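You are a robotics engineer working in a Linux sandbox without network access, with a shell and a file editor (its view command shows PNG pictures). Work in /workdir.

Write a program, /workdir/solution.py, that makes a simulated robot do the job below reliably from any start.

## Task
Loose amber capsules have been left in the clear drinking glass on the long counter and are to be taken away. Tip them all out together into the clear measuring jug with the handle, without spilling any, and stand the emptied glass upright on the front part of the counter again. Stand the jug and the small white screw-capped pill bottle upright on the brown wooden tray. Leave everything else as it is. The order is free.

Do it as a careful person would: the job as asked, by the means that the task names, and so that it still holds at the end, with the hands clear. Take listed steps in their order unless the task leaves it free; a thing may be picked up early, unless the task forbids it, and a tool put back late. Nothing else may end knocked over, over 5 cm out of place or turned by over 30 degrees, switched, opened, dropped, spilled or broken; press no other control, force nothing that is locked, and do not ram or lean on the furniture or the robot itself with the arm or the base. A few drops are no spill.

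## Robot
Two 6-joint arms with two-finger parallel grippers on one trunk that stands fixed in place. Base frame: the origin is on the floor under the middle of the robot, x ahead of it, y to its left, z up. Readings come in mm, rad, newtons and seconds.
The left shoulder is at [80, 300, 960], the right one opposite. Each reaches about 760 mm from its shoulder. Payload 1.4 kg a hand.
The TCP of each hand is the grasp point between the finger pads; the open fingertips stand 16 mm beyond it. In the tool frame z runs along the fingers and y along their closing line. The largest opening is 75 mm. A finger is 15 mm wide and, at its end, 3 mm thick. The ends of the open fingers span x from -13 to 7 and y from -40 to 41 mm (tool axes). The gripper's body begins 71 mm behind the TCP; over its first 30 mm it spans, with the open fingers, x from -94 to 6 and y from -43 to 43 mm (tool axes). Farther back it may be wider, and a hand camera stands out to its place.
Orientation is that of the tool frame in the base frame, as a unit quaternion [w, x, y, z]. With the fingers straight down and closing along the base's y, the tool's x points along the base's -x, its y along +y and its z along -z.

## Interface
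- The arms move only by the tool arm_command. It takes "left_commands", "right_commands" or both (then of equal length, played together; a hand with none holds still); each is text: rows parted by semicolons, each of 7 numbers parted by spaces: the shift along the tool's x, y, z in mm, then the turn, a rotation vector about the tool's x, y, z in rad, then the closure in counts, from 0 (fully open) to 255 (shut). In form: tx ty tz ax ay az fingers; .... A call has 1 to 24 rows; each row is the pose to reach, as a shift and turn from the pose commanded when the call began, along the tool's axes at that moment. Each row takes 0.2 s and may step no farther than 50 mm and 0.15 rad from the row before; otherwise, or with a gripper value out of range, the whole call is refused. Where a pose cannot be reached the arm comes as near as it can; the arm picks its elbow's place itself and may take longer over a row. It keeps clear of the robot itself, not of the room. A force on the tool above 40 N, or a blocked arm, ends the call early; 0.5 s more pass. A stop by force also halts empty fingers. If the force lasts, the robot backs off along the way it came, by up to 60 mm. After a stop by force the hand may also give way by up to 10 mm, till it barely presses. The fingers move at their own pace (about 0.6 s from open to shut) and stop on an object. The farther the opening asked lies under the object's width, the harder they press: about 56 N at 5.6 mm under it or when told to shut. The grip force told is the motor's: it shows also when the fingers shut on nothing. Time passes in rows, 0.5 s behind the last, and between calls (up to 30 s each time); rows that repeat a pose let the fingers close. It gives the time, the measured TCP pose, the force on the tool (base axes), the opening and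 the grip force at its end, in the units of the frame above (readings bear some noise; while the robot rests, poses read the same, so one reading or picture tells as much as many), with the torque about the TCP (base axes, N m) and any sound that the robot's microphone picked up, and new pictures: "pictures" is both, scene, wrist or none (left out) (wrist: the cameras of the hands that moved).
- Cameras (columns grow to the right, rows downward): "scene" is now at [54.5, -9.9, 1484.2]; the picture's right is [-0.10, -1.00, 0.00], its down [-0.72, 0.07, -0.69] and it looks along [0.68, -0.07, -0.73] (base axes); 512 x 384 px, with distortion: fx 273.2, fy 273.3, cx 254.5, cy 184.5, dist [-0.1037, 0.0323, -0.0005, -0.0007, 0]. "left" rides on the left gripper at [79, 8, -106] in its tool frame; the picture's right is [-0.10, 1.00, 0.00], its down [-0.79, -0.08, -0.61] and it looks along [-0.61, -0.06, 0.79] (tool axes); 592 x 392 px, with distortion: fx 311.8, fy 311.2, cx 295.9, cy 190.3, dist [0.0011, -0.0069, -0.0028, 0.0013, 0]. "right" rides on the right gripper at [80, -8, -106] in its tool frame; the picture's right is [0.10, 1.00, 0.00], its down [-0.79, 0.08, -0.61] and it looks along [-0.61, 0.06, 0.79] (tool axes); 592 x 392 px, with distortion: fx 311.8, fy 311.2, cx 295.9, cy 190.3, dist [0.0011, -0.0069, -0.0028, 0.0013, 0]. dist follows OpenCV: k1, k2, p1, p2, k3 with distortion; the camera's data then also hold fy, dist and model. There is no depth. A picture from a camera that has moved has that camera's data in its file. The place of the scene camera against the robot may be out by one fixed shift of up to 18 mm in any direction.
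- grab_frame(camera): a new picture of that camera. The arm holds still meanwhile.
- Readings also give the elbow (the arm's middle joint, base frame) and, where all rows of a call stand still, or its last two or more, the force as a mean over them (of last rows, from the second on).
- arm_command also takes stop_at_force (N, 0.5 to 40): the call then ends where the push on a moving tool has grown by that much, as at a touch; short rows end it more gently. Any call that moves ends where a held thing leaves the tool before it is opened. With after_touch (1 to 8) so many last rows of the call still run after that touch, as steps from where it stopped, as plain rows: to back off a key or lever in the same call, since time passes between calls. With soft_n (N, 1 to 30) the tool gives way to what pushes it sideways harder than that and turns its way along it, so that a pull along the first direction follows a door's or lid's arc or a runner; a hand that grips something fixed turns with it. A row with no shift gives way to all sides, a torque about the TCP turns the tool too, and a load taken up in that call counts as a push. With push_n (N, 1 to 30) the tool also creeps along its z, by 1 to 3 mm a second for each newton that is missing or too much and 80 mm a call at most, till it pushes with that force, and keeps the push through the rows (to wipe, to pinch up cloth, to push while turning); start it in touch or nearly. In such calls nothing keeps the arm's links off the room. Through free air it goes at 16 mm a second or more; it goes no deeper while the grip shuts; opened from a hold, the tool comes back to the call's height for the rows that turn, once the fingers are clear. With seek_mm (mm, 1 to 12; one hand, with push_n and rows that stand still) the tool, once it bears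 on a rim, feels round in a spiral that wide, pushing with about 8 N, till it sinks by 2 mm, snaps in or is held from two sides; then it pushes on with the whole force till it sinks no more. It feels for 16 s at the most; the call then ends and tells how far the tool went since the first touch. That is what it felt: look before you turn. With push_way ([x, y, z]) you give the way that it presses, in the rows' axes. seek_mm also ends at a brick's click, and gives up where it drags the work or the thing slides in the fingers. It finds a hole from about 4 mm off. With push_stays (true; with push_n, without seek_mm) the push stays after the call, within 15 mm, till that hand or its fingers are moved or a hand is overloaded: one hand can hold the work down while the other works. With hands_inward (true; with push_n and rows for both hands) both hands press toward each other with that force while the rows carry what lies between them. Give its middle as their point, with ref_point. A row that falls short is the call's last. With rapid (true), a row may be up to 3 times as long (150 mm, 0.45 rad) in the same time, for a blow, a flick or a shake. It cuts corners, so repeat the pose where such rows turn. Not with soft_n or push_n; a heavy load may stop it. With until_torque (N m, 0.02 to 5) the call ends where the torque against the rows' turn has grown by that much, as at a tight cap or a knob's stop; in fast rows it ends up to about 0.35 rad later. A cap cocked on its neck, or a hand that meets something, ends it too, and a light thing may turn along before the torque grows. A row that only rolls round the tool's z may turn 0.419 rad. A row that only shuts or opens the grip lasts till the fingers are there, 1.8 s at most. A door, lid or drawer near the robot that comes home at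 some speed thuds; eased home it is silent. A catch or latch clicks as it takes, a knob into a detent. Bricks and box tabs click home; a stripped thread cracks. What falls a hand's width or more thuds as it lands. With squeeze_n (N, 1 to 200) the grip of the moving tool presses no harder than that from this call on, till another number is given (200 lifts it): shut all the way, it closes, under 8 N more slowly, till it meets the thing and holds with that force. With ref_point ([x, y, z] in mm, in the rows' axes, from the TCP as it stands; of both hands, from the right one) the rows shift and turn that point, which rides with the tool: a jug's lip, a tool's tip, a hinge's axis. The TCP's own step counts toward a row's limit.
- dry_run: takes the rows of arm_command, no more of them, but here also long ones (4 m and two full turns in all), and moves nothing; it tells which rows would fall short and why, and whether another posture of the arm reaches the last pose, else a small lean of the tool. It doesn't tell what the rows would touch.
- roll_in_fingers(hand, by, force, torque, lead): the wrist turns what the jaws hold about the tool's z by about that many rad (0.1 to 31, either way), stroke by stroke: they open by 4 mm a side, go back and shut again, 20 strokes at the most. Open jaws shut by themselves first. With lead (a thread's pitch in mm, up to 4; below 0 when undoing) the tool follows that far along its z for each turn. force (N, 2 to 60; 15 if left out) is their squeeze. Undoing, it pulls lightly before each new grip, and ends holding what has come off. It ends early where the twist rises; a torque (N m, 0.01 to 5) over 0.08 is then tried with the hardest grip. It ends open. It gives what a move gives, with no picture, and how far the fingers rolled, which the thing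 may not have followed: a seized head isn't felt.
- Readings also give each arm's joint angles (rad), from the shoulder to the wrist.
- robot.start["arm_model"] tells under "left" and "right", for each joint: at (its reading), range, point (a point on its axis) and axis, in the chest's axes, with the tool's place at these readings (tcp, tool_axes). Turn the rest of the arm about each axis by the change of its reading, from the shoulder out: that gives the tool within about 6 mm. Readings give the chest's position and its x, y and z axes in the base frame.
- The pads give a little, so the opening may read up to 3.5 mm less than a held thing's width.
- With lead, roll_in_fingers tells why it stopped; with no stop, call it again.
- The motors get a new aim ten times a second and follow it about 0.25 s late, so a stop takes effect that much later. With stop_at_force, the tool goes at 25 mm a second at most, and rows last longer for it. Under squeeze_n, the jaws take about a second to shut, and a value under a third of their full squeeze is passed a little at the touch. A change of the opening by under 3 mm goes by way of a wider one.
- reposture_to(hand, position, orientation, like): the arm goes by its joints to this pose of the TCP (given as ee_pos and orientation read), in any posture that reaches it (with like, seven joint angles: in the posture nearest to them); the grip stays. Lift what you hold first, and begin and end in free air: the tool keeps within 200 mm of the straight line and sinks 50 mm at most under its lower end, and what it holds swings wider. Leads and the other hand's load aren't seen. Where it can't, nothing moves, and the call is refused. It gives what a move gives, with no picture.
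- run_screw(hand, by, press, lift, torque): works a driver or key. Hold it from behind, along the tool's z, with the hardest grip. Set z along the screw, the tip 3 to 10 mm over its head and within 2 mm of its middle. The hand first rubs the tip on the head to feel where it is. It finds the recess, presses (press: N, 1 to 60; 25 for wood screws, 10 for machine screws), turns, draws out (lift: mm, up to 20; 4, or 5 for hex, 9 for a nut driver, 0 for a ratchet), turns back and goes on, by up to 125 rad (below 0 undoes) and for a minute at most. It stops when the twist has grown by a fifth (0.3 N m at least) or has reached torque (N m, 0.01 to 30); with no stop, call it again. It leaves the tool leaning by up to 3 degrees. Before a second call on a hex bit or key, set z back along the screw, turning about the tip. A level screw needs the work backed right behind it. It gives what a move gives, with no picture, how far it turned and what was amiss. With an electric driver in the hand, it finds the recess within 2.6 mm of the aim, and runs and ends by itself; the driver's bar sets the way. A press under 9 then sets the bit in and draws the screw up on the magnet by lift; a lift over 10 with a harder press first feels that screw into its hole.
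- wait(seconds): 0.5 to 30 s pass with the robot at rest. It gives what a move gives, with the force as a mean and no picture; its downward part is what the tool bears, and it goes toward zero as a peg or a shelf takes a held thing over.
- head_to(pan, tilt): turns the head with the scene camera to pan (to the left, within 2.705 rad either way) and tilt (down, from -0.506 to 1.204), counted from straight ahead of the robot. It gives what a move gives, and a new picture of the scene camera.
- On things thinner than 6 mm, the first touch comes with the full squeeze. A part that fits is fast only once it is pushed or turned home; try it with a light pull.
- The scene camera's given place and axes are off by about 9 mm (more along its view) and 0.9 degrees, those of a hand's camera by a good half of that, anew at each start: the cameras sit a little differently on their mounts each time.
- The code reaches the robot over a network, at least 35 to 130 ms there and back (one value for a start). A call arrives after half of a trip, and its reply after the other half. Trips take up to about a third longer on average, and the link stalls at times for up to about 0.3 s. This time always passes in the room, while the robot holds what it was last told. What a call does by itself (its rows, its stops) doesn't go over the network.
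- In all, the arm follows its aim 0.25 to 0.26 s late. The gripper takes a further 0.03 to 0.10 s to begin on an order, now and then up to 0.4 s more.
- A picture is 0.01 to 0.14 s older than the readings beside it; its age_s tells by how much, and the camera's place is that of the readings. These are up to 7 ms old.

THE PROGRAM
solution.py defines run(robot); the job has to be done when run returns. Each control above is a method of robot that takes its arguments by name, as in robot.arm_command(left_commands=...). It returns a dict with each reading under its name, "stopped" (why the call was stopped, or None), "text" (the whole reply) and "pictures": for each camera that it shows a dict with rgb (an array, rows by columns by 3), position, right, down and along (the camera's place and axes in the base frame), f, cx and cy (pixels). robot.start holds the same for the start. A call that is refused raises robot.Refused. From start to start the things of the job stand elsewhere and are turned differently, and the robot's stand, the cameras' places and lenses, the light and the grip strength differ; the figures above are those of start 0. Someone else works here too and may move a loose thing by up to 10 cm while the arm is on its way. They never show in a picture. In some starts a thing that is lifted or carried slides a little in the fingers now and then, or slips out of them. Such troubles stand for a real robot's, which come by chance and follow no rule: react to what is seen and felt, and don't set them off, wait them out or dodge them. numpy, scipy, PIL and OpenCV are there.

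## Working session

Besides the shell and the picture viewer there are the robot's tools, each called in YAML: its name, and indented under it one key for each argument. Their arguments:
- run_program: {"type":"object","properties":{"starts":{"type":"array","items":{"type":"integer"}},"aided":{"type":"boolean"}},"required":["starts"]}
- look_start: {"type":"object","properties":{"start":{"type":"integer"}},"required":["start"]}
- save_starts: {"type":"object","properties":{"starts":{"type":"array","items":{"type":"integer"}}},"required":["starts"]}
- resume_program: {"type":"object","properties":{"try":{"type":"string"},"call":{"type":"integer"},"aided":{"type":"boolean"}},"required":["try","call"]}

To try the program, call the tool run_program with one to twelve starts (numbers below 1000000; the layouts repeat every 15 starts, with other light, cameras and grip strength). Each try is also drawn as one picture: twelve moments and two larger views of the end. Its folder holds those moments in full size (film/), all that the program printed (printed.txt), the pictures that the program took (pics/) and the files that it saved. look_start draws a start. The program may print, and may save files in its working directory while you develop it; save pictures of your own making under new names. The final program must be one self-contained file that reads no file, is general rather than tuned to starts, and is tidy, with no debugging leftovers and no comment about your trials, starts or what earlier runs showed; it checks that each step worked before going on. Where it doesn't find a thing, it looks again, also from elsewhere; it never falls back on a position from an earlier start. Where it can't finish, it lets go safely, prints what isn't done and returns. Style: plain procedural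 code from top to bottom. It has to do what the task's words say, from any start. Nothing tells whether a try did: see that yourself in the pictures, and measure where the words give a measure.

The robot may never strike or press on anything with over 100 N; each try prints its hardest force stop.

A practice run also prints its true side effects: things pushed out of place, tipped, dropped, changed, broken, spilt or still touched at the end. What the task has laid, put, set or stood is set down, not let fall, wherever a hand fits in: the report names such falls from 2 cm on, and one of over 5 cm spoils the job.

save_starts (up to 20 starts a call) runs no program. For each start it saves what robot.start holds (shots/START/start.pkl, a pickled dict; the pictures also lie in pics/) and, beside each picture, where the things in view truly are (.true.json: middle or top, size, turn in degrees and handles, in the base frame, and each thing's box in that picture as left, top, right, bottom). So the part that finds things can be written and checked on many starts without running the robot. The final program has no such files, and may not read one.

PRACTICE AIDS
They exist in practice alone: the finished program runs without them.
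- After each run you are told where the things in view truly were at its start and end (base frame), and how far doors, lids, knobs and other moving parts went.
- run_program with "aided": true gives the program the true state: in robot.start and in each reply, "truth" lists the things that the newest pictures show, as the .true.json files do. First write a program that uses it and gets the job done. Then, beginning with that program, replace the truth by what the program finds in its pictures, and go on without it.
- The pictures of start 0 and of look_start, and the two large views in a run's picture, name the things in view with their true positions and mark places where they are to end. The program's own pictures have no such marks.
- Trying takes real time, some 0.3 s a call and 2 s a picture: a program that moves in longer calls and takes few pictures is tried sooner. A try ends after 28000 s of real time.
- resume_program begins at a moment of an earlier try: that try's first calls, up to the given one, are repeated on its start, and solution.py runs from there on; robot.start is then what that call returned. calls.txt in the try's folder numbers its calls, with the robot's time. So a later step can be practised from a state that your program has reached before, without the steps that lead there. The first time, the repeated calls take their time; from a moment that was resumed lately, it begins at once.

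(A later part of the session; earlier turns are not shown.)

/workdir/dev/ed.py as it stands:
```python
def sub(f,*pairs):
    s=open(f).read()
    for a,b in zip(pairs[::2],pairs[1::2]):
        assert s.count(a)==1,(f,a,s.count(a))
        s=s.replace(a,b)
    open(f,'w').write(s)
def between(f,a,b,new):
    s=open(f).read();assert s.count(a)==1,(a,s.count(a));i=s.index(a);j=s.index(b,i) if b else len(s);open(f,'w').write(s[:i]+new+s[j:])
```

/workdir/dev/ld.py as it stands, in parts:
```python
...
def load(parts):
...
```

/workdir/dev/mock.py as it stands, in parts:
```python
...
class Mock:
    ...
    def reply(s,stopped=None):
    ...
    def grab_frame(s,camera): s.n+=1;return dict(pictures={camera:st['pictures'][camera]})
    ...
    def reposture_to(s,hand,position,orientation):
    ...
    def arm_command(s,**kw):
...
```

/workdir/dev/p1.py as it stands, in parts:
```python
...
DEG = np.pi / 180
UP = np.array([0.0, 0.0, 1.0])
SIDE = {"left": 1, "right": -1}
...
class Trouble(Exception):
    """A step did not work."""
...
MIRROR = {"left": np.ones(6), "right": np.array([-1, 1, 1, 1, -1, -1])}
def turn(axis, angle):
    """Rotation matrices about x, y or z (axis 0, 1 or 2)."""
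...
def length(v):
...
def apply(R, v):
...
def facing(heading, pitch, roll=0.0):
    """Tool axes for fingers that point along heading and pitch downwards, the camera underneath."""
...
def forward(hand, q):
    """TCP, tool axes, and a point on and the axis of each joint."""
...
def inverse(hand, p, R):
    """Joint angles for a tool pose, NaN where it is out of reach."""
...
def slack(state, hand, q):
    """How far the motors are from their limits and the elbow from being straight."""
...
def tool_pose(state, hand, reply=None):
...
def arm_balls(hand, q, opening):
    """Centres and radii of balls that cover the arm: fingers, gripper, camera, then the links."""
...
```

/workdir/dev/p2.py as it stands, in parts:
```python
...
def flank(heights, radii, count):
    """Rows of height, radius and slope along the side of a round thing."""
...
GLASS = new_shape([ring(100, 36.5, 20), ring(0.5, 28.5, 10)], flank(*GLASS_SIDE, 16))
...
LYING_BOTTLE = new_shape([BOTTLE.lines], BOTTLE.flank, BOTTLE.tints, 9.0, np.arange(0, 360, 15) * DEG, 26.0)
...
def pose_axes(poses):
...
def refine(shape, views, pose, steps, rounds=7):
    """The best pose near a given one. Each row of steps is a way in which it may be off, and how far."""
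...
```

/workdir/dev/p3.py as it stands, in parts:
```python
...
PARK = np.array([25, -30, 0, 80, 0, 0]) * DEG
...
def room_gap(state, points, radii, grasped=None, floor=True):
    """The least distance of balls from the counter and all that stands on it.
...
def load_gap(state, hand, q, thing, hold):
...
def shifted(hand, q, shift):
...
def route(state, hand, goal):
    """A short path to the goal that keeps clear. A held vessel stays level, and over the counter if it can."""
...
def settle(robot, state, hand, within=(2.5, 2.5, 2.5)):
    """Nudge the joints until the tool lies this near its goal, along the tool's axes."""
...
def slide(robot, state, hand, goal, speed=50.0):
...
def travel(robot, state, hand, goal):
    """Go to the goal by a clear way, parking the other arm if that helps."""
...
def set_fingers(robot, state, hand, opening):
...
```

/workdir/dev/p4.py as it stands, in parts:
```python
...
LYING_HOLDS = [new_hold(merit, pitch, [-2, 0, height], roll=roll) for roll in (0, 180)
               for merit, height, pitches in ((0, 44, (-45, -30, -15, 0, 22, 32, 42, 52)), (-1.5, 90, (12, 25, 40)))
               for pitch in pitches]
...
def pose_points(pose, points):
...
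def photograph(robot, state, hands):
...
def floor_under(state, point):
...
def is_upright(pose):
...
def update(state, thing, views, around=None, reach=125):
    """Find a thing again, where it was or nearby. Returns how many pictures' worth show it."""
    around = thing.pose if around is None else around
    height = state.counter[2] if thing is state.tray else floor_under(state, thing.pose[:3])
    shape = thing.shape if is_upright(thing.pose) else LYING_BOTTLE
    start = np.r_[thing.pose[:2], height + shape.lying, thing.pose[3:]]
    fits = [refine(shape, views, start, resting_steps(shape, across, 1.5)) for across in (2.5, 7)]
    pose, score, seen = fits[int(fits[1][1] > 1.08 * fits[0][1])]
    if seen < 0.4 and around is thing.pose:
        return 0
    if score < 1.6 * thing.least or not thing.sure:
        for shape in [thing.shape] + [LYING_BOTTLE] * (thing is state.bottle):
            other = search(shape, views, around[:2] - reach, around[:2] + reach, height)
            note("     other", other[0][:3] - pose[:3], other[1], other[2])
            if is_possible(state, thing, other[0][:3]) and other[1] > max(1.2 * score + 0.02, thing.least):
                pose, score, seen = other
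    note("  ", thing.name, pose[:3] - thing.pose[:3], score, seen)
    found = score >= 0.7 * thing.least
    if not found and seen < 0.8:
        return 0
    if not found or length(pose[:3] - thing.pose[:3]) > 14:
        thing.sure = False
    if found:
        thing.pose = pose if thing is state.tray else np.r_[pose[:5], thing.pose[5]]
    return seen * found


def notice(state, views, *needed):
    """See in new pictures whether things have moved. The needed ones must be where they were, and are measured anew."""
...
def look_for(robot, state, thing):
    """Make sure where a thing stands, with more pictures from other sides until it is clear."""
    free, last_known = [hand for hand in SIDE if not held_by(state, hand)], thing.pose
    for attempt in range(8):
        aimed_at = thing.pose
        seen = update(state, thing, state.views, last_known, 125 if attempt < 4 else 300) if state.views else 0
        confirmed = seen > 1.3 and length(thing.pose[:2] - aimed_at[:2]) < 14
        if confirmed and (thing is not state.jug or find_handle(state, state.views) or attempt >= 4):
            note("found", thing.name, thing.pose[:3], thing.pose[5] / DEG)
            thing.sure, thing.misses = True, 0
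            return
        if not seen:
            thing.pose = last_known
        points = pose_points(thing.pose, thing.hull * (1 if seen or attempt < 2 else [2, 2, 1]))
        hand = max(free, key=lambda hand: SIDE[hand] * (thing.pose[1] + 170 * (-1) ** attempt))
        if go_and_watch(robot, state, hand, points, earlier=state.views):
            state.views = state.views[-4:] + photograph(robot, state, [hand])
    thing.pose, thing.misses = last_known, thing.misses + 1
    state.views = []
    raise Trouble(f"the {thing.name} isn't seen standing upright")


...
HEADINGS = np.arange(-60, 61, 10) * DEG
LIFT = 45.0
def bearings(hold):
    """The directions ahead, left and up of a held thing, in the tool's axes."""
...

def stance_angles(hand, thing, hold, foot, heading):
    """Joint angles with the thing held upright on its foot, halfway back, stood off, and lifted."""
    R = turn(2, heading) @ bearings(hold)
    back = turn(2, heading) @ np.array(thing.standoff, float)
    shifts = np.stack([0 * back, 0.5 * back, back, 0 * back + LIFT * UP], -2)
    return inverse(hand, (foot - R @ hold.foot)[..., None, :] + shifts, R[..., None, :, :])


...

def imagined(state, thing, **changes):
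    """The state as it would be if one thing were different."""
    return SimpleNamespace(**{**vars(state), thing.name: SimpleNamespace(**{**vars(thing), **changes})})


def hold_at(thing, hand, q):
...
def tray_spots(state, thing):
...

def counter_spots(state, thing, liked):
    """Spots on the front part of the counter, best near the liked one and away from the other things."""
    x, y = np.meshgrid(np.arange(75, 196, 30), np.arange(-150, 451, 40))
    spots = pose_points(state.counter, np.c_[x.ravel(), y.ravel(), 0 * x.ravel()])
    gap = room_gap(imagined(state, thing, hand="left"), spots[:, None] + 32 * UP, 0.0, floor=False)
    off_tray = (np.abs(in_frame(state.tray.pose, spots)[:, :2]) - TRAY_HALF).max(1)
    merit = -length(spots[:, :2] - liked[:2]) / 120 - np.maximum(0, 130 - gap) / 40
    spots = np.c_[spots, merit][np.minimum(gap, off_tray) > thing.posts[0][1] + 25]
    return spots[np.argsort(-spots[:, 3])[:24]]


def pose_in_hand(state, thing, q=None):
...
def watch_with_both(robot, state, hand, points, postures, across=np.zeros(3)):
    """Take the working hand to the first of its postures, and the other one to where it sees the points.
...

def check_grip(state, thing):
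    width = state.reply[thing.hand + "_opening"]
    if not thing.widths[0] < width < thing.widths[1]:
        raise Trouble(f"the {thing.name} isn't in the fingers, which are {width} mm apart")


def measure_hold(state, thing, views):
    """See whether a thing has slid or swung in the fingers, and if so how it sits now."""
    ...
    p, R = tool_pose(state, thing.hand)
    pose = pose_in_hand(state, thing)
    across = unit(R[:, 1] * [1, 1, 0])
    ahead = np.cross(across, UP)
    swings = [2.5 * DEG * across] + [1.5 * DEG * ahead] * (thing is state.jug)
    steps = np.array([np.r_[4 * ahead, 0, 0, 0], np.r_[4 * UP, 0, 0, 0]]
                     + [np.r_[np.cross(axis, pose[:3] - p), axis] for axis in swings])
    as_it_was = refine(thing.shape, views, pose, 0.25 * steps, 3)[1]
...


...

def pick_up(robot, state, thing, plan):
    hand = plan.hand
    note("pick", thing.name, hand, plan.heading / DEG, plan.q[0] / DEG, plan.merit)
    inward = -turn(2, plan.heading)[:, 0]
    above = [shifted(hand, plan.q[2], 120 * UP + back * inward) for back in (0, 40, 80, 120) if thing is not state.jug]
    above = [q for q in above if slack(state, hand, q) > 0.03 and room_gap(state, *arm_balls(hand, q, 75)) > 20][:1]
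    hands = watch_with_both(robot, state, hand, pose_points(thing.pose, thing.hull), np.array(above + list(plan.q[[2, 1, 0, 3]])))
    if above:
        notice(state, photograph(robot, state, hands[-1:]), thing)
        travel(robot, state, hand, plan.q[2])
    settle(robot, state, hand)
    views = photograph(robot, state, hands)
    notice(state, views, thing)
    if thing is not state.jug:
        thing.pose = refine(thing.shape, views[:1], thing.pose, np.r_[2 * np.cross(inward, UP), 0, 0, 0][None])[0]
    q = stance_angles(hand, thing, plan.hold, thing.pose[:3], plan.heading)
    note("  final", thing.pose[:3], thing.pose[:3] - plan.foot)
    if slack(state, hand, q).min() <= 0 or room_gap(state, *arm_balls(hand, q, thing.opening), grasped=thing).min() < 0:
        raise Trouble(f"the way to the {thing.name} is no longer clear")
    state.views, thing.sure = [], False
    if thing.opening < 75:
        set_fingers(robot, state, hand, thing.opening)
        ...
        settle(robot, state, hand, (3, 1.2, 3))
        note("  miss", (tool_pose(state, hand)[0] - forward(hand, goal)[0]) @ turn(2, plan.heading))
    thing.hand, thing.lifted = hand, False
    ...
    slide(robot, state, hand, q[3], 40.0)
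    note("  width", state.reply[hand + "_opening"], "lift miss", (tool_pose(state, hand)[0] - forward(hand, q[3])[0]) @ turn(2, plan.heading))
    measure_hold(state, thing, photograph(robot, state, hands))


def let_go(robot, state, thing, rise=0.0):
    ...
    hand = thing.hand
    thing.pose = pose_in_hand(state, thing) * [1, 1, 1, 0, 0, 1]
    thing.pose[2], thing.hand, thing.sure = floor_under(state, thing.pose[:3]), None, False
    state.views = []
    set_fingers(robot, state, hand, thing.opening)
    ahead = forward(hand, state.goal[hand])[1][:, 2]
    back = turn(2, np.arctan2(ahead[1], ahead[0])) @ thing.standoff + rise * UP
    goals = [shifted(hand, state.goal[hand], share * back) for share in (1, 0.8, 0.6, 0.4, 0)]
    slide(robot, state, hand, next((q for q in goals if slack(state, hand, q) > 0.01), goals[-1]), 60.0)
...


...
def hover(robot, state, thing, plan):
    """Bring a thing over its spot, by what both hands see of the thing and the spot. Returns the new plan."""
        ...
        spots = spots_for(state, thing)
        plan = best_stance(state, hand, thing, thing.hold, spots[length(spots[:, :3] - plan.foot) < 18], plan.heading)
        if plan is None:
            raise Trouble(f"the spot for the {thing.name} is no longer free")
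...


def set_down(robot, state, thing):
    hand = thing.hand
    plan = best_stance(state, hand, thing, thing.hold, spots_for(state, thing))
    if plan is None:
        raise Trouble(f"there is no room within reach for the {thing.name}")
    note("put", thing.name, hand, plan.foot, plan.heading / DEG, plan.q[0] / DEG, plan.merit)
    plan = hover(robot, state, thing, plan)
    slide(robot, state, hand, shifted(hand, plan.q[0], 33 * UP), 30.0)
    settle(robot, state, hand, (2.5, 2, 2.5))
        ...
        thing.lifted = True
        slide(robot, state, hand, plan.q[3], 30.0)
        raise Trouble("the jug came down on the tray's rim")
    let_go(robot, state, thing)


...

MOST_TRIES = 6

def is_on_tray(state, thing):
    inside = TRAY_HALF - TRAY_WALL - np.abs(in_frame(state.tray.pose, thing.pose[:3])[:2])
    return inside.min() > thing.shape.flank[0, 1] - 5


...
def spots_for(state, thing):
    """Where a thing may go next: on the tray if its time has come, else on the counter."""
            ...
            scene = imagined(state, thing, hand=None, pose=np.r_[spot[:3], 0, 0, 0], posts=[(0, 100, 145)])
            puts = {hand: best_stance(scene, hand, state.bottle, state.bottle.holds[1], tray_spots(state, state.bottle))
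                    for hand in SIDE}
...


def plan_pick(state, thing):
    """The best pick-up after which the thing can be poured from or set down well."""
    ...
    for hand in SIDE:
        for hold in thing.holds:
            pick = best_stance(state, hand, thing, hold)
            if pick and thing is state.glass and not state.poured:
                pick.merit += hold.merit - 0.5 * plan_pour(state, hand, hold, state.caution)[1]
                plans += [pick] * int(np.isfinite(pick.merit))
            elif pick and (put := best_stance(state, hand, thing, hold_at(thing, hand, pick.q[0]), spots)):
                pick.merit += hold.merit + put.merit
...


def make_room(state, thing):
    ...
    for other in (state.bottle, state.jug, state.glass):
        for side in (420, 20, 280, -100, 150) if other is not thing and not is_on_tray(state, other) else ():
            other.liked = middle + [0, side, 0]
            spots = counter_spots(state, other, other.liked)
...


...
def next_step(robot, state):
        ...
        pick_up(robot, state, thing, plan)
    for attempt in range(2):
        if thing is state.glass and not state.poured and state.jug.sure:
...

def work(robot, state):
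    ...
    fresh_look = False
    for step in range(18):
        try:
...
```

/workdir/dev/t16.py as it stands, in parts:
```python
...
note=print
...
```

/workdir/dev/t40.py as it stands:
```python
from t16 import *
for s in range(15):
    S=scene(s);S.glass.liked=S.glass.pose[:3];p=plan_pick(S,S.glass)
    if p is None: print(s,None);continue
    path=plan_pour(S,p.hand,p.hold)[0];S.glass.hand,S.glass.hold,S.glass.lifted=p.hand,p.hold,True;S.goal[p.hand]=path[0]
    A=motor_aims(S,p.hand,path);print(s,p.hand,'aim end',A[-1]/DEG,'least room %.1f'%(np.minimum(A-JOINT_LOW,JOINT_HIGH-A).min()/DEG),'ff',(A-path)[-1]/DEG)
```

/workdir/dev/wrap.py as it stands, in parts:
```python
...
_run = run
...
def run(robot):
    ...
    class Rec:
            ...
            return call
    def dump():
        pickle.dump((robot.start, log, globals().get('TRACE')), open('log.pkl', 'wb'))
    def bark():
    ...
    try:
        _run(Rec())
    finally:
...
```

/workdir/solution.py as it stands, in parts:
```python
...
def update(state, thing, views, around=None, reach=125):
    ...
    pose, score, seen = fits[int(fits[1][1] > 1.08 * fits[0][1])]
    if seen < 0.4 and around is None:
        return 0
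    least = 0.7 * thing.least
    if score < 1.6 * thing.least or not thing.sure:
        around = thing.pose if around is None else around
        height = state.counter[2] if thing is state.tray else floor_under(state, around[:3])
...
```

```bash
cd /workdir/dev; python3 - <<'EOF'
from ed import *
sub('p4.py',
'''    around = thing.pose if around is None else around
    height = state.counter[2] if thing is state.tray else floor_under(state, thing.pose[:3])
''','''    height = state.counter[2] if thing is state.tray else floor_under(state, thing.pose[:3])
''',
'''    if seen < 0.4 and around is thing.pose:
        return 0
    if score < 1.6 * thing.least or not thing.sure:
''','''    if seen < 0.4 and around is None:
        return 0
    if score < 1.6 * thing.least or not thing.sure:
        around = thing.pose if around is None else around
''',
'''isn't seen standing upright")''','''isn't found")''')
between('p4.py','def stance_angles(','def imagined(','''def stance_angles(hand, thing, hold, foot, frame):
    """Joint angles with the thing held on its foot, halfway back, stood off, and lifted.

    The frame gives the thing's directions ahead, left and up."""
    R = frame @ bearings(hold)
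    back = apply(frame, thing.standoff)
    shifts = np.stack([0 * back, 0.5 * back, back, 0 * back + LIFT * UP], -2)
    return inverse(hand, (foot - R @ hold.foot)[..., None, :] + shifts, R[..., None, :, :])


def best_stance(state, hand, thing, hold, feet, frames, merits):
    """The best of these places and frames to hold a thing in, of those that are within reach and clear."""
    q = stance_angles(hand, thing, hold, feet, frames)
    room = slack(state, hand, q).min(1)
    fit = np.flatnonzero(room > 3 * DEG)
    if not len(fit):
        return None
    gap = room_gap(state, *arm_balls(hand, q[fit], thing.opening), grasped=thing).min(1)
    if getattr(state, thing.name).hand:
        gap = np.minimum(gap, 2 * load_gap(state, hand, shifted(hand, q[fit, 0], 12 * UP), thing, hold))
    if gap.max() < 5:
        return None
    merit = merits[fit] - np.maximum(0, 2 - room[fit] / (7 * DEG)) - np.maximum(0, 3 - gap / 7) - 100 * (gap < 5)
    k = fit[merit.argmax()]
    return SimpleNamespace(hand=hand, hold=hold, foot=feet[k], frame=frames[k], q=q[k], merit=merit.max())


def heading_to(hand, points):
    return np.arctan2(points[..., 1] - 300 * SIDE[hand], points[..., 0] - 60)


def heading_of(way):
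    return np.arctan2(way[1], way[0])


def pick_frames(hand, pose, offsets):
    """Frames to take hold of a thing in: from the shoulder's side if it stands, from above if it lies."""
    if is_upright(pose):
        return turn(2, heading_to(hand, pose) + offsets)
    return turn(2, heading_of(pose_axes(pose)[:, 2])) @ turn(1, np.pi / 2) @ turn(2, offsets / 2)


def best_pick(state, hand, thing, hold):
    feet = np.tile(thing.pose[:3], (len(HEADINGS), 1))
    plan = best_stance(state, hand, thing, hold, feet, pick_frames(hand, thing.pose, HEADINGS), -np.abs(HEADINGS))
    if plan:
        plan.pose = thing.pose
    return plan


def best_put(state, hand, thing, hold, spots, heading=None):
    """The best way to stand a thing on one of the spots (x, y, z, merit), if need be from the side or leaning a little."""
    scene = imagined(state, thing, hand=hand)
    for cost, offsets, leans in ((0, HEADINGS, [0]), (4, np.arange(-130, 131, 10) * DEG, np.array([-4, 0, 4, 8]) * DEG)):
        k, offset, lean = [a.ravel() for a in np.meshgrid(np.arange(len(spots)), offsets, leans)]
        headings = heading_to(hand, spots[k]) + offset if heading is None else heading + offset / 4
        merits = spots[k, 3] - cost - np.abs(offset) - 12 * np.abs(lean)
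        if plan := best_stance(scene, hand, thing, hold, spots[k, :3], turn(2, headings) @ turn(1, lean), merits):
            return plan
    return None


def best_lay(state, hand, thing, hold):
    """The best way to lay the bottle down with its cap towards the shoulder, from where it can be stood up."""
    spots = counter_spots(state, thing, thing.liked, 60)
    k, offset, roll = [a.ravel() for a in np.meshgrid(np.arange(len(spots)), np.arange(-120, 121, 15) * DEG, HEADINGS[4:9:2])]
    frames = turn(2, heading_to(hand, spots[k]) + np.pi + offset) @ turn(1, np.pi / 2) @ turn(2, roll)
    feet = spots[k, :3] + LYING_BOTTLE.lying * UP - 50 * frames[..., 2]
    merits = spots[k, 3] - 15 - 3 * np.abs(offset) - np.abs(roll)
    return best_stance(imagined(state, thing, hand=hand), hand, thing, hold, feet, frames, merits)


def plan_put(state, hand, thing, hold, spots):
    plan = best_put(state, hand, thing, hold, spots)
    return best_lay(state, hand, thing, hold) if plan is None and thing is state.bottle else plan


''')
sub('p4.py',
'''def counter_spots(state, thing, liked):''','''def counter_spots(state, thing, liked, free=25):''',
'''thing.posts[0][1] + 25]''','''thing.posts[0][1] + free]''',
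'''    check_grip(state, thing)
    p, R = tool_pose(state, thing.hand)
    pose = pose_in_hand(state, thing)
''','''    check_grip(state, thing)
    p, R = tool_pose(state, thing.hand)
    pose = pose_in_hand(state, thing)
    if not is_upright(pose):
        thing.width = state.reply[thing.hand + "_opening"]
        return
''')
between('p4.py','def pick_up(','    note("  final"','''def pick_up(robot, state, thing, plan):
    hand = plan.hand
    note("pick", thing.name, hand, plan.frame[:, 0], plan.q[0] / DEG, plan.merit)
    above = []
    if thing is not state.jug and is_upright(thing.pose):
        above = [shifted(hand, plan.q[2], plan.frame @ [-back, 0, 120]) for back in (0, 40, 80, 120)]
        above = [q for q in above if slack(state, hand, q) > 0.03 and room_gap(state, *arm_balls(hand, q, 75)) > 20][:1]
    postures = np.array(above + list(plan.q[[2, 1, 0, 3]]))
    hands = watch_with_both(robot, state, hand, pose_points(thing.pose, thing.hull), postures)
    if above:
        notice(state, photograph(robot, state, hands[-1:]), thing)
        travel(robot, state, hand, plan.q[2])
    settle(robot, state, hand)
    views = photograph(robot, state, hands)
    notice(state, views, thing)
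    if thing is not state.jug:
        thing.pose = refine(thing.shape, views[:1], thing.pose, np.r_[2 * plan.frame[:, 1], 0, 0, 0][None])[0]
    twist = heading_of(pose_axes(thing.pose)[:, 2]) - heading_of(plan.frame[:, 2])
    frame = plan.frame if is_upright(thing.pose) else turn(2, twist) @ plan.frame
    q = stance_angles(hand, thing, plan.hold, thing.pose[:3], frame)
''')
sub('p4.py',
'''    plan = best_stance(state, hand, thing, hold, feet, pick_frames(hand, thing.pose, HEADINGS), -np.abs(HEADINGS))
    if plan:
        plan.pose = thing.pose
    return plan
''','''    return best_stance(state, hand, thing, hold, feet, frames, -np.abs(HEADINGS))
''',
'''def pick_frames(hand, pose, offsets):
    """Frames to take hold of a thing in: from the shoulder's side if it stands, from above if it lies."""
    if is_upright(pose):
        return turn(2, heading_to(hand, pose) + offsets)
    return turn(2, heading_of(pose_axes(pose)[:, 2])) @ turn(1, np.pi / 2) @ turn(2, offsets / 2)


def best_pick(state, hand, thing, hold):
''','''def on_its_side(heading, roll):
    return turn(2, heading) @ turn(1, np.pi / 2) @ turn(2, roll)


def best_pick(state, hand, thing, hold):
    """The best way to take hold of a thing: from the shoulder's side if it stands, from above if it lies."""
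    if is_upright(thing.pose):
        frames = turn(2, heading_to(hand, thing.pose) + HEADINGS)
    else:
        frames = on_its_side(heading_of(pose_axes(thing.pose)[:, 2]), HEADINGS / 2)
''',
'''turn(2, heading_to(hand, spots[k]) + np.pi + offset) @ turn(1, np.pi / 2) @ turn(2, roll)''','''on_its_side(heading_to(hand, spots[k]) + np.pi + offset, roll)''',
'''forward(hand, goal)[0]) @ turn(2, plan.heading))''','''forward(hand, goal)[0]) @ frame)''',
'''forward(hand, q[3])[0]) @ turn(2, plan.heading))''','''forward(hand, q[3])[0]) @ frame)''',
'''    thing.pose = pose_in_hand(state, thing) * [1, 1, 1, 0, 0, 1]
    thing.pose[2], thing.hand, thing.sure = floor_under(state, thing.pose[:3]), None, False
    state.views = []
    set_fingers(robot, state, hand, thing.opening)
    ahead = forward(hand, state.goal[hand])[1][:, 2]
    back = turn(2, np.arctan2(ahead[1], ahead[0])) @ thing.standoff + rise * UP
''','''    pose = pose_in_hand(state, thing)
    thing.pose = np.r_[pose[:2], floor_under(state, pose[:3]), 0, 0, pose[5]]
    thing.hand, thing.sure, state.views = None, False, []
    set_fingers(robot, state, hand, thing.opening)
    back = forward(hand, state.goal[hand])[1] @ (thing.standoff @ bearings(thing.hold)) + rise * UP
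''',
'''        plan = best_stance(state, hand, thing, thing.hold, spots[length(spots[:, :3] - plan.foot) < 18], plan.heading)
''','''        spots = spots[length(spots[:, :3] - plan.foot) < 18]
        plan = best_put(state, hand, thing, thing.hold, spots, heading_of(plan.frame[:, 0]))
''',
'''    plan = best_stance(state, hand, thing, thing.hold, spots_for(state, thing))
    if plan is None:
''','''    plan = plan_put(state, hand, thing, thing.hold, spots_for(state, thing))
    if plan is None:
''',
'''plan.foot, plan.heading / DEG, plan.q[0] / DEG, plan.merit)
    plan = hover(robot, state, thing, plan)
''','''plan.foot, plan.frame[:, 0], plan.q[0] / DEG, plan.merit)
    if plan.frame[2, 2] > 0.9:
        plan = hover(robot, state, thing, plan)
    else:
        travel(robot, state, hand, plan.q[3])
''',
'''        slide(robot, state, hand, plan.q[3], 30.0)
        raise Trouble("the jug came''','''        slide(robot, state, hand, plan.q[3], 30.0)
        state.tray.sure, state.views = False, []
        raise Trouble("the jug came''',
'''best_stance(scene, hand, state.bottle, state.bottle.holds[1], tray_spots(state, state.bottle))''','''best_put(scene, hand, state.bottle, state.bottle.holds[1], tray_spots(state, state.bottle))''',
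'''        for hold in thing.holds:
            pick = best_stance(state, hand, thing, hold)
''','''        for hold in thing.holds if is_upright(thing.pose) else LYING_HOLDS:
            pick = best_pick(state, hand, thing, hold)
''',
'''(put := best_stance(state, hand, thing, hold_at(thing, hand, pick.q[0]), spots))''','''(put := plan_put(state, hand, thing, hold_at(thing, hand, pick.q[0]), spots))''',
'''    return inside.min() > thing.shape.flank[0, 1] - 5
''','''    return is_upright(thing.pose) and inside.min() > thing.shape.flank[0, 1] - 5
''')
EOF
cat t16.py t21.py
```

```text
from ld import *
load('1234')
note=print
lay=pickle.load(open('../tmp/lay.pkl','rb'))
st=pickle.load(open('../shots/0/start.pkl','rb'))
E={5:400,7:350,8:350,13:400}
def scene(s):
    S=new_state(st);L=lay[s]
    S.counter[0]=E.get(s) or L['counter front']['top'][0]-140
    for t,n in((S.glass,'tooth glass'),(S.bottle,'pill bottle'),(S.jug,'measuring jug'),(S.tray,'wooden tray')):
        t.pose=np.r_[L[n]['centre'][:2],860,0,0,L[n]['yaw']*DEG]
    S.jug.pose[:3]-=17*turn(2,S.jug.pose[5])[:,0]
    S.goal={h:PARK*MIRROR[h] for h in SIDE}
    return S
def d(p): return p and f"{p.hand[0]} hd{p.heading/DEG:.0f} pitch{np.degrees(np.arcsin(-p.hold.axes[2,2])):.0f} m{p.merit:.1f} @{p.foot[:2].round()}"
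if __name__=='__main__':
  for s in range(15):
    S=scene(s);t=time.time()
    g=plan_glass(S);print(s,'glass',d(g),'%.1fs'%(time.time()-t))
    if g and s in(1,3,12): print(plan_pour(S,g.hand,g.hold)[0]/DEG)
    t=time.time();sp=jug_spots(S);j=plan_carry(S,S.jug,sp)
    if j:
        h=hold_at(S.jug,j.hand,j.q[0]);put=best_stance(S,j.hand,S.jug,h,sp);print('   jug',d(j),'->',d(put),'%.1fs'%(time.time()-t))
        S.jug.hand,S.jug.hold=j.hand,h;S.jug.pose=pose_in_hand(S,S.jug,put.q[0]);S.jug.hand=None
    b=plan_carry(S,S.bottle,tray_spots(S,S.bottle));print('   bottle',d(b))
from t16 import *
pl=pr=np.array([0,-15,5,80,0,0])*DEG
for ch,stops in((0,SURVEY_STOPS),(np.array([5, -4, -4, -3, -4, -10]) * DEG,SURVEY_STOPS[::-1])):
  for a,b in stops:
    l=SURVEY[a]+ch;r=(SURVEY[b]+ch)*MIRROR['right'];s=np.linspace(0,1,25)[:,None];L=pl+s*(l-pl);R=pr+s*(r-pr);pl,pr=l,r
    gap=min(arm_gap('left',L[k:k+1],R[k:k+1])[0] for k in range(25));c,rad=arm_balls('left',L,75);c2,_=arm_balls('right',R,75)
    print(a,b,'gap %.0f lowest %.0f'%(gap,min((c[:,:36,2]-rad[:36]).min(),(c2[:,:36,2]-rad[:36]).min())),end='; ')
print()
for s in range(15):
    S=scene(s);S.glass.liked=S.glass.pose[:3];S.jug.liked=S.bottle.liked=np.array([S.counter[0]+105,0,0]);t=time.time()
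    print(s,'G',d(plan_pick(S,S.glass)),end=' ');S.poured=True
    j=plan_pick(S,S.jug);h=hold_at(S.jug,j.hand,j.q[0]);put=best_stance(S,j.hand,S.jug,h,spots_for(S,S.jug));print('J',d(j),'->',put.foot[:2].round(),end=' ')
    S.jug.hand,S.jug.hold=j.hand,h;S.jug.pose=pose_in_hand(S,S.jug,put.q[0]);S.jug.hand=None
    b=plan_pick(S,S.bottle);print('B',d(b),'%.1fs'%(time.time()-t))
```

```bash
cd /workdir/dev; python3 - <<'EOF'
from ed import *
sub('p4.py','MOST_TRIES = 6','MOST_TRIES = 8','for step in range(18):','for step in range(24):')
sub('t16.py','hd{p.heading/DEG:.0f}','hd{heading_of(p.frame[:,0])/DEG:.0f}')
sub('t21.py','put=best_stance(','put=best_put(')
EOF
python3 t21.py | tail -15; python3 t40.py | cut -c1-120 ; cat mock.py
```

```text
0 G l hd37 pitch31 m-3.7 @[540. 190.] J r hd54 pitch37 m13.8 @[562.  37.] -> [ 520. -422.] B l hd-7 pitch31 m14.1 @[452. 252.] 3.5s
1 G l hd-13 pitch31 m-2.5 @[487. 202.] J r hd31 pitch46 m14.7 @[499.  79.] -> [ 451. -313.] B l hd8 pitch38 m14.1 @[561. 463.] 4.9s
2 G l hd-10 pitch31 m-2.8 @[591. 209.] J r hd24 pitch28 m12.3 @[602.  70.] -> [ 586. -334.] B l hd-7 pitch31 m13.3 @[621. 325.] 2.4s
3 G l hd-10 pitch31 m-2.7 @[592. 204.] J r hd34 pitch37 m13.8 @[552.  38.] -> [ 584. -155.] B l hd14 pitch38 m-1.2 @[620. 440.] 3.2s
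4 G l hd-13 pitch31 m-2.7 @[589. 173.] J r hd33 pitch37 m13.8 @[569.  32.] -> [ 570. -393.] B l hd11 pitch31 m12.8 @[446. 377.] 2.9s
5 G l hd-11 pitch31 m-2.6 @[544. 208.] J r hd36 pitch37 m14.5 @[537.  50.] -> [ 467. -345.] B l hd13 pitch31 m14.1 @[546. 409.] 3.9s
6 G l hd-12 pitch31 m-2.6 @[560. 193.] J r hd14 pitch46 m13.6 @[517.  10.] -> [ 563. -416.] B l hd4 pitch38 m-0.8 @[547. 338.] 3.8s
7 G l hd-21 pitch31 m-2.6 @[487. 139.] J r hd14 pitch46 m14.2 @[523.   8.] -> [ 487. -363.] B l hd17 pitch38 m14.0 @[431. 411.] 5.2s
8 G l hd-8 pitch31 m-2.6 @[511. 233.] J r hd31 pitch37 m14.5 @[512.  90.] -> [ 501. -365.] B l hd19 pitch31 m14.2 @[538. 467.] 4.3s
9 G l hd-7 pitch31 m-2.5 @[507. 245.] J r hd53 pitch37 m14.0 @[500. 107.] -> [ 497. -400.] B l hd12 pitch31 m13.8 @[539. 404.] 4.8s
10 G l hd-10 pitch31 m-2.7 @[619. 200.] J r hd3 pitch37 m12.6 @[570.  25.] -> [ 624. -203.] B l hd12 pitch31 m14.3 @[597. 413.] 3.7s
11 G l hd-15 pitch31 m-2.5 @[426. 201.] J r hd41 pitch46 m14.7 @[461.  54.] -> [ 464. -307.] B l hd7 pitch31 m14.0 @[458. 346.] 5.9s
12 G l hd-23 pitch31 m-2.8 @[529.  98.] J r hd58 pitch46 m13.4 @[532. -51.] -> [ 528. -469.] B l hd13 pitch38 m-1.5 @[513. 402.] 4.2s
13 G l hd-7 pitch31 m-2.6 @[563. 240.] J r hd58 pitch37 m13.8 @[527.  61.] -> [ 476. -321.] B l hd12 pitch31 m14.3 @[557. 404.] 4.1s
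14 G None J r hd52 pitch37 m13.9 @[597.  34.] -> [ 505. -336.] B l hd16 pitch38 m14.1 @[464. 419.] 2.5s
0 left aim end [ -13.05   43.23  -32.5    23.88  -72.24 -113.88] least room 4.1 ff [ 0.2  -0.8  -1.27 -2.02 -2.37 -0.62]
1 left aim end [  -9.99   28.43  -11.8    34.69  -71.81 -106.9 ] least room 9.9 ff [ 0.2  -0.66 -1.22 -1.1  -2.99  0.07]
2 left aim end [-37.01  51.28 -46.91  30.32  72.29 113.77] least room 4.2 ff [-0.2  -0.84 -1.26 -2.02  2.37  0.62]
3 left aim end [-42.82  42.81 -34.59  33.49  71.52 111.6 ] least room 6.4 ff [-0.2  -0.78 -1.25 -1.88  2.66  0.58]
4 left aim end [ -13.48   45.55  -36.4    24.69  -71.87 -114.65] least room 3.3 ff [ 0.2  -0.81 -1.27 -2.06 -2.33 -0.62]
5 left aim end [-42.88  37.22 -25.15  29.78  71.57 111.48] least room 6.5 ff [-0.2  -0.75 -1.25 -1.87  2.67  0.58]
6 left aim end [ -17.41   39.04  -28.03   35.38  -70.13 -112.61] least room 5.4 ff [ 0.2  -0.76 -1.25 -1.16 -2.81 -0.53]
7 left aim end [ -17.2    39.64  -29.16   31.21  -71.5  -111.64] least room 6.3 ff [ 0.2  -0.76 -1.25 -1.88 -2.66 -0.58]
8 left aim end [  -8.48   34.03  -21.12   48.51  -70.92 -107.61] least room 10.4 ff [ 0.2  -0.68 -0.59 -1.32 -3.28 -0.42
9 left aim end [-40.67  28.55 -12.31  43.29  70.48 109.59] least room 8.4 ff [-0.2  -0.65 -0.6  -1.41  3.22  0.42]
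10 left aim end [-42.62  48.55 -42.16  29.45  72.82 112.63] least room 5.3 ff [-0.2  -0.82 -1.26 -1.97  2.42  0.62]
11 left aim end [ -14.15   26.19   -8.81   42.57  -70.58 -109.17] least room 8.8 ff [ 0.2  -0.62 -0.6  -1.39 -3.23 -0.42
12 left aim end [ -22.58   51.89  -48.2    31.75  -72.64 -113.01] least room 5.0 ff [ 0.2  -0.84 -1.26 -1.98 -2.41 -0.62
13 left aim end [ -11.34   34.35  -20.72   29.83  -72.17 -109.9 ] least room 8.1 ff [ 0.2  -0.72 -1.24 -1.8  -2.73 -0.58
14 None
from ld import *
load('1234')
import traceback
lay=pickle.load(open('../tmp/lay.pkl','rb'));st=pickle.load(open('../shots/0/start.pkl','rb'));E={5:400,7:350,8:350,13:400}
VERB=len(sys.argv)>2
def note(*a):
    if VERB or a[0] in('TROUBLE','pick','put'): print(*a)
def keep(s): pass
class Mock:
    class Refused(Exception): pass
    def __init__(s,event=None):
        s.start=st;s.q={h:read_joints(st,h) for h in SIDE};s.aim={h:forward(h,s.q[h])[:2] for h in SIDE};s.op={h:75. for h in SIDE};s.n=0;s.event=event;s.rng=np.random.default_rng(1)
    def reply(s,stopped=None):
        r=dict(stopped=stopped,text='',pictures={})
        for h in SIDE:
            q=s.q[h]*MIRROR[h]*[-1,1,1,1,1,-1]+[0,0,np.pi/2,0,np.pi/2,0];r[h+'_joint angles']=np.insert(q,2,0);r[h+'_opening']=s.op[h];r[h+'_grasp_force']=0;r[h+'_wrist_force']=[0,0,0]
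        return r
    def grab_frame(s,camera): s.n+=1;return dict(pictures={camera:st['pictures'][camera]})
    def wait(s,seconds): return s.reply()
    def reposture_to(s,hand,position,orientation):
        s.aim[hand]=np.array(position),Rotation.from_quat(np.roll(orientation,-1)).as_matrix();s.q[hand]=inverse(hand,*s.aim[hand]);return s.reply()
    def arm_command(s,**kw):
        s.n+=1;stopped=None
        for h in SIDE:
            if h+'_commands' not in kw: continue
            rows=np.array([[float(v) for v in x.split()] for x in kw[h+'_commands'].split(';')]);assert len(rows)<=24 and np.isfinite(rows).all()
            d=np.diff(np.vstack([np.zeros(6),rows[:,:6]]),axis=0);RR=spin(np.vstack([np.zeros(3),rows[:,3:6]]))
            assert length(d[:,:3]).max()<=50 and Rotation.from_matrix(np.swapaxes(RR[:-1],1,2)@RR[1:]).magnitude().max()<=.15,(length(d[:,:3]).max(),d)
            p0,R0=s.aim[h];th=held_by(S,h)
            for row in rows:
                s.aim[h]=p0+R0@row[:3],R0@spin(row[3:6]);a=inverse(h,s.aim[h][0]+s.rng.normal(0,.8,3),s.aim[h][1]);assert np.isfinite(a).all()
                load=np.zeros(6)
                if th and s.op[h]>1:
                    p,R=forward(h,s.q[h])[:2];load=weight_torques(h,s.q[h],np.tile(p+R@(th.hold.foot+42*th.hold.axes[:,2]),(6,1)),[0]*5+[th.weight])
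                f=FRICTION+FRICTION_PER_NM*np.abs(own_torques(h,a)+load);a=a+SOFTNESS*load;s.q[h]=np.clip(s.q[h],a-f,a+f)
                if th and s.op[h]>1:
                    ft=pose_in_hand(S,th,s.q[h]+bend(h,s.q[h]))[:3];under=floor_under(S,ft)-ft[2]
                    if under>0: s.q[h]=shifted(h,s.q[h],under*UP)
            want=75*(1-rows[-1,6]/255)
            if want>1: s.op[h]=want
            elif s.op[h] in(75,) or abs(s.op[h]-48)<.4: s.op[h]={'glass':68.,'jug':7.,'bottle':51.}[th.name]
            if th and s.event and th.name==s.event[0] and th.lifted and len(rows)>7 and pose_in_hand(S,th,s.q[h])[2]>915:
                s.op[h]=s.event[1];stopped='left the tool' if s.event[1]<1 else None;s.event=None
        return s.reply(stopped)
def survey(robot,state):
    global S;S=state;L=lay[K];S.counter[0]=E.get(K) or L['counter front']['top'][0]-140
    for t,n in((S.glass,'tooth glass'),(S.bottle,'pill bottle'),(S.jug,'measuring jug'),(S.tray,'wooden tray')): t.pose=np.r_[L[n]['centre'][:2],860,0,0,L[n]['yaw']*DEG]
    S.jug.pose[:3]-=17*turn(2,S.jug.pose[5])[:,0]
    for h in SIDE: S.goal[h]=PARK*MIRROR[h];take_aim(robot,S,h,S.goal[h])
    S.views=photograph(robot,S,SIDE);S.lookouts={v.hand:lookouts(S,v) for v in S.views}
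def update(state,thing,views,*a): return 2
def find_handle(*a): return True
def refine(shape,views,pose,*a): return pose,.3,1
def capsules_in(*a): return 0,1
for k,spec in enumerate(sys.argv[1].split(',')):
    K=int(spec.split(':')[0]);ev=spec.split(':')[1:];m=Mock((ev[0],float(ev[1])) if ev else None);t=time.time();print('== layout',spec)
    try: run(m)
    except Exception: traceback.print_exc()
    print('calls',m.n,'%.0fs'%(time.time()-t))
```

```bash
cd /workdir/dev; cat > t47.py <<'EOF'
# lying bottle: planner coverage
from t16 import *
from multiprocessing import Pool
def one(a):
    s,x,y,psi=a
    S=scene(s);S.poured=True;S.bottle.liked=np.array([S.counter[0]+105,0,0])
    S.jug.pose[:3]=pose_points(S.tray.pose,np.array([100*np.sign(-np.sin(S.tray.pose[5])),0,7]))
    c=np.array([S.counter[0]+x,y,886.]);B=S.bottle;B.pose=np.r_[c-48*turn(2,psi*DEG)[:,0],np.pi/2,(psi+90)*DEG,0]
    if length(c[:2]-S.glass.pose[:2])<90: return ' '
    out=''
    for k in range(3):
        p=plan_pick(S,B)
        if p is None: return '.' if k==0 else '!'
        h=hold_at(B,p.hand,p.q[0]);put=plan_put(S,p.hand,B,h,spots_for(S,B))
        S.goal={h:PARK*MIRROR[h] for h in SIDE}
        if route(S,p.hand,p.q[2]) is None: return 'a'
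        S.goal[p.hand]=p.q[3];B.hand,B.hold=p.hand,h
        if route(S,p.hand,put.q[3]) is None: return 'r'
        B.pose=pose_in_hand(S,B,put.q[0]);B.hand=None
        if put.frame[2,2]>.9: return ('T' if put.foot[2]>863 else 'c') if k==0 else str(k+1)
    return 'x'
if __name__=='__main__':
  for s in map(int,sys.argv[1:]):
    cells=[(x,y) for x in (50,110,170,210) for y in (450,330,100,-30)]
    t=time.time()
    with Pool(8) as P: R=P.map(one,[(s,x,y,psi) for x,y in cells for psi in range(0,360,30)],4)
    print('layout',s,scene(s).counter[0],scene(s).glass.pose[:2],time.time()-t)
    for k in range(4): print('  ',cells[4*k][0],' | '.join(''.join(R[12*j:12*j+12]) for j in range(4*k,4*k+4)))
EOF
nproc; OMP_NUM_THREADS=1 timeout 550 python3 t47.py 9 2
```

```text
2
layout 9 350.0 [507. 245.] 197.01652216911316
   50 222TTTcccTT2 | 22TTTcccTT22 | 22TTcTTTTTTc | 22TcTTTTTTT2
   110 2222TTcccTT2 | 222TTccccc22 | 222ccTTTTTT2 | 22TcTTTTTTT2
   170 2222TccccTc2 |              | 22c2cTTTTT32 | 222TTTTTTTT2
   210 2...Tcccc... | ....Tcc..... | 2....cTTT... | 2...cTTTT...
layout 2 450.0 [591. 209.] 131.51214027404785
   50 xxxxTTcccTcx | xxxTTcccTcxx | xxxccTTTTTxx | x.cTTTTTTTTx
   110 xxxxTccccTcx | xxxcTcccccxx | xxx.ccTTT.xx | ...TcT.TTT..
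   170 xxxxccccccxx | xxx.Tcccc.xx | x....ccc...x | ..2.c..TT...
   210 x....cccc... | x...cccc.... | ......cc.... | ............
```

```bash
cd /workdir/dev; python3 - <<'EOF'
from ed import *
sub('p4.py','''    spots = counter_spots(state, thing, thing.liked, 60)
''','''    spots = counter_spots(state, thing, np.array([state.counter[0], 300 * SIDE[hand]]), 50)
''','''spots[k, 3] - 15 - 3 * np.abs(offset)''','''spots[k, 3] / 3 - 15 - 5 * np.abs(offset)''')
sub('t47.py','Pool(8)','Pool(2)',"    out=''\n","    B.opening=OP\n","def one(a):","import os;OP=float(os.environ.get('OP',75))\ndef one(a):","(50,110,170,210)","(110,170)","range(4):","range(2):")
EOF
OMP_NUM_THREADS=1 timeout 550 python3 t47.py 2;  OP=64 OMP_NUM_THREADS=1 timeout 550 python3 t47.py 2
```

```text
layout 2 450.0 [591. 209.] 64.62060642242432
   110 2222TccccTc2 | 223cTccccc22 | 222.ccTTT.22 | ...TcT.TTT..
   170 2222cccccc22 | 223.Tcccc.22 | 2....ccc...2 | ..2.c..TT...
layout 2 450.0 [591. 209.] 80.06697225570679
   110 2222TccccTc2 | 222TTcccTc22 | 222.ccTTTT22 | ..2TcT.TTT..
   170 2222cccccc22 | 222.Tcccc.22 | 22...cccc..2 | ..2ccT.TT...
```

```bash
cd /workdir/dev; cat > mk.sh <<'EOF'
#!/bin/sh
cd /workdir/dev; cat p1.py p2.py p3.py p4.py $1 wrap.py > ../solution.py; python3 -m py_compile ../solution.py && wc -l ../solution.py
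EOF
cat > resume.py <<'EOF'

# ---- dev: resume after the pour
_run0, _new_state = run, new_state
def new_state(start):
    state = _new_state(start)
    state.poured = state.emptied = True
    state.glass.shape = GLASS
    return state
def run(robot):
    robot.arm_command(left_commands="0 0 0 0 0 0 0;"*4+"0 0 0 0 0 0 0", right_commands="0 0 0 0 0 0 0;"*4+"0 0 0 0 0 0 0")
    for hand in SIDE:
        r = robot.reposture_to(hand=hand, position=[330, 300 * SIDE[hand], 1100], orientation=[0, 0, 1, 0])
    r = dict(r, pictures={h: robot.grab_frame(camera=h)["pictures"][h] for h in SIDE})
    robot.start = r
    _run0(robot)
EOF
python3 - <<'EOF'
from ed import *
sub('wrap.py','''        pickle.dump((robot.start, log''','''        pickle.dump((rec.start, log''','''    def dump():''','''    rec = Rec()
    def dump():''','_run(Rec())','_run(rec)')
EOF
python3 - <<'EOF'
from ld import *
load('1234')
print(forward('left',inverse('left',np.array([330,300,1100.]),facing(0.,np.pi/2)))[0],inverse('left',np.array([330,300,1100.]),facing(0.,np.pi/2))/DEG)
EOF
OMP_NUM_THREADS=1 timeout 500 python3 mock.py 9:bottle:0.1,14 2>&1 | cut -c1-160; ./mk.sh resume.py
```

```text
[ 330.  300. 1100.] [  0.    16.83 -33.45 106.63   0.     0.  ]
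== layout 9:bottle:0.1
pick glass left [ 0.99 -0.12  0.  ] [ -7.01  10.16  41.34 -20.5   -0.     0.  ] -2.5252233004665676
put glass left [425. 290. 860.] [ 1.   -0.03  0.  ] [ -1.57  -8.17  60.09 -20.92  -0.     0.  ] -0.8973912004291906
pick jug right [0.61 0.8  0.  ] [ 47.5   36.17 -20.    20.85   4.18  -7.78] 14.021044292830823
put jug right [ 497.42 -399.63  867.  ] [ 0.98 -0.22  0.  ] [-2.97  5.   20.94 11.39 -7.87  1.33] 14.4884750400231
pick bottle left [1.   0.04 0.  ] [14.88 19.83 22.35 -3.49 -9.92  7.86] 13.621115680742465
put bottle left [ 410.48 -184.43  867.  ] [ 0.59 -0.81  0.  ] [-54.11  40.91 -12.24   9.33  -0.     0.  ] 14.488475040013466
Trying again: left the tool
TROUBLE left the tool
pick bottle left [ 0.78 -0.62  0.  ] [ 26.44  16.45  26.87  11.33 -50.85  47.56] 12.971965136885714
put bottle left [ 430.29 -233.46  867.  ] [ 0.57 -0.82  0.  ] [-55.23  49.72 -22.85   4.13  -0.     0.  ] 14.578365333736686
All done.
calls 150 20s
== layout 14
pick jug left [ 0.55 -0.83  0.  ] [-26.23  34.6  -18.37  24.74 -23.66  23.84] -2.6348058087063024
put jug left [565. 370. 860.] [0.95 0.31 0.  ] [-2.59 21.54  1.65 15.53 16.25 -8.02] -1.9112070331080036
pick glass left [0.91 0.41 0.  ] [-14.46  23.91  20.58  -6.92  32.36 -22.38] -3.104150964444292
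put glass left [505. 170. 860.] [ 0.96 -0.28  0.  ] [-16.28  12.7   38.14 -19.84   0.    -0.  ] -0.8021672034072586
pick jug left [0.99 0.14 0.  ] [-1.   11.86 21.27 -4.9   7.98 -0.08] 12.384218263493992
put jug left [ 477.65 -178.62  867.  ] [ 0.66 -0.75  0.  ] [-55.51  42.17 -25.2   11.12   5.85   1.08] 13.883415353340915
pick bottle left [0.96 0.28 0.  ] [16.41  5.83 40.29 -8.12  0.   -0.  ] -1.458576183958632
put bottle left [505.  10. 860.] [ 0.84 -0.55  0.  ] [-33.09  27.37  11.44  -0.82  -0.     0.  ] -0.7657497498874738
pick bottle right [ 1.   -0.07  0.  ] [ 43.98  36.    -4.88  18.42 -35.98  34.55] 13.609041865131982
put bottle right [ 504.18 -329.08  867.  ] [ 1.   -0.07  0.  ] [-3.75  9.83 33.77 -5.6  -0.    0.  ] 15.0
All done.
calls 211 30s
1650 ../solution.py
```

```bash
cd /workdir/dev; python3 - <<'EOF'
from ed import *
sub('resume.py','''    for hand in SIDE:
        r = robot.reposture_to(hand=hand, position=[330, 300 * SIDE[hand], 1100], orientation=[0, 0, 1, 0])
''','''    for hand in SIDE:
        robot.reposture_to(hand=hand, position=[290, 300 * SIDE[hand], 990], orientation=[0, 0, 1, 0])
        r = robot.reposture_to(hand=hand, position=[290, 300 * SIDE[hand], 890], orientation=[0, 0, 1, 0])
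''')
sub('p4.py','''        for side in (420, 20, 280, -100, 150) if other is not thing and not is_on_tray(state, other) else ():
''','''        sides = sorted((420, 280, 150, 20, -100), key=lambda side: abs(side - other.pose[1]))
        for side in sides if other is not thing and not is_on_tray(state, other) else ():
''')
EOF
OMP_NUM_THREADS=1 timeout 500 python3 mock.py 14 2>&1 | cut -c1-160; ./mk.sh resume.py
```

```text
== layout 14
pick jug left [ 0.55 -0.83  0.  ] [-26.23  34.6  -18.37  24.74 -23.66  23.84] -0.9871219139456637
put jug left [505.  50. 860.] [ 0.87 -0.49  0.  ] [-37.71  18.29   6.43  12.48   6.69  -0.43] -0.26352313834736496
pick glass left [ 0.99 -0.1   0.  ] [ -5.82  19.99  28.21 -17.19   0.    -0.  ] -2.5598115254516003
put glass left [535. 250. 860.] [ 0.99 -0.1   0.  ] [ -6.01  15.34  34.65 -19.    -0.     0.  ] -0.5834999333866134
pick jug right [0.18 0.98 0.  ] [ 38.47  32.56 -21.08  42.32  27.17 -37.27] 14.062094225620413
put jug right [ 505.41 -336.03  867.  ] [ 1.   -0.08  0.  ] [ 4.8   9.98  9.84 26.44 -6.55  1.48] 14.760225926418144
pick bottle left [0.96 0.28 0.  ] [16.41  5.83 40.29 -8.12  0.   -0.  ] 14.13264064072941
put bottle left [ 476.63 -172.85  867.  ] [ 0.78 -0.62  0.  ] [-50.55  49.77 -27.96  16.81   9.38  -7.42] 14.825467074800567
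All done.
calls 161 23s
1652 ../solution.py
```

resume_program:
  try: "runs/010_start114"
  call: 166
  aided: true

```text
start 114: the program ran to its end; ended at 607 s after 102 calls; force stops 0; side effects: none; picture: runs/011_start114/film.png
truly, at the start (base frame, mm): tooth glass middle [507.0, 245.0, 910.0], turned -171.0 degrees; measuring jug middle [497.0, 90.0, 932.0], turned -101.0 degrees; counter front top [490.0, 140.0, 860.0], turned -90.0 degrees; wooden tray middle [460.0, -307.0, 877.0], turned -68.0 degrees; pill bottle middle [539.0, 404.0, 908.0], turned 41.0 degrees; lid middle [539.0, 404.0, 950.0], turned 41.0 degrees; hairbrush middle [661.0, 370.0, 880.0], turned -85.0 degrees; counter top drawer middle [600.0, 140.0, 698.0], slid to 0.0 (shut 0.0, open 430.0); face cloth middle [690.0, -317.0, 871.0]; right counter door middle [390.0, -265.0, 477.0], turned to 0.0 degrees (shut 0.0, open 100.0)
truly, at the end (base frame, mm): tooth glass middle [437.0, 282.0, 910.0], turned -165.0 degrees; measuring jug middle [475.0, -395.0, 940.0], turned -160.0 degrees; counter front top [490.0, 140.0, 860.0], turned -90.0 degrees; wooden tray middle [460.0, -307.0, 877.0], turned -68.0 degrees; pill bottle middle [429.0, -228.0, 916.0], turned 12.0 degrees; lid middle [429.0, -228.0, 958.0], turned 12.0 degrees
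truly, parts that move: counter top drawer slides from 0 (shut) to 430 (open) mm: 0 at the start, 0 to 0 on the way, 0 at the end; right counter door turns from 0 (shut) to 100 (open) degrees: 0 at the start, 0 to 0 on the way, 0 at the end; counter middle drawer slides from 0 (shut) to 430 (open) mm: 0 at the start, 0 to 0 on the way, 0 at the end; soap pump slides from 0 (shut) to 16 (open) mm: -0 at the start, -0 to -0 on the way, -0 at the end; hair dryer switch slides from 0 (shut) to 14 (open) mm: -0 at the start, -0 to -0 on the way, -0 at the end
All done.
real 417 s, cpu 121 s
```

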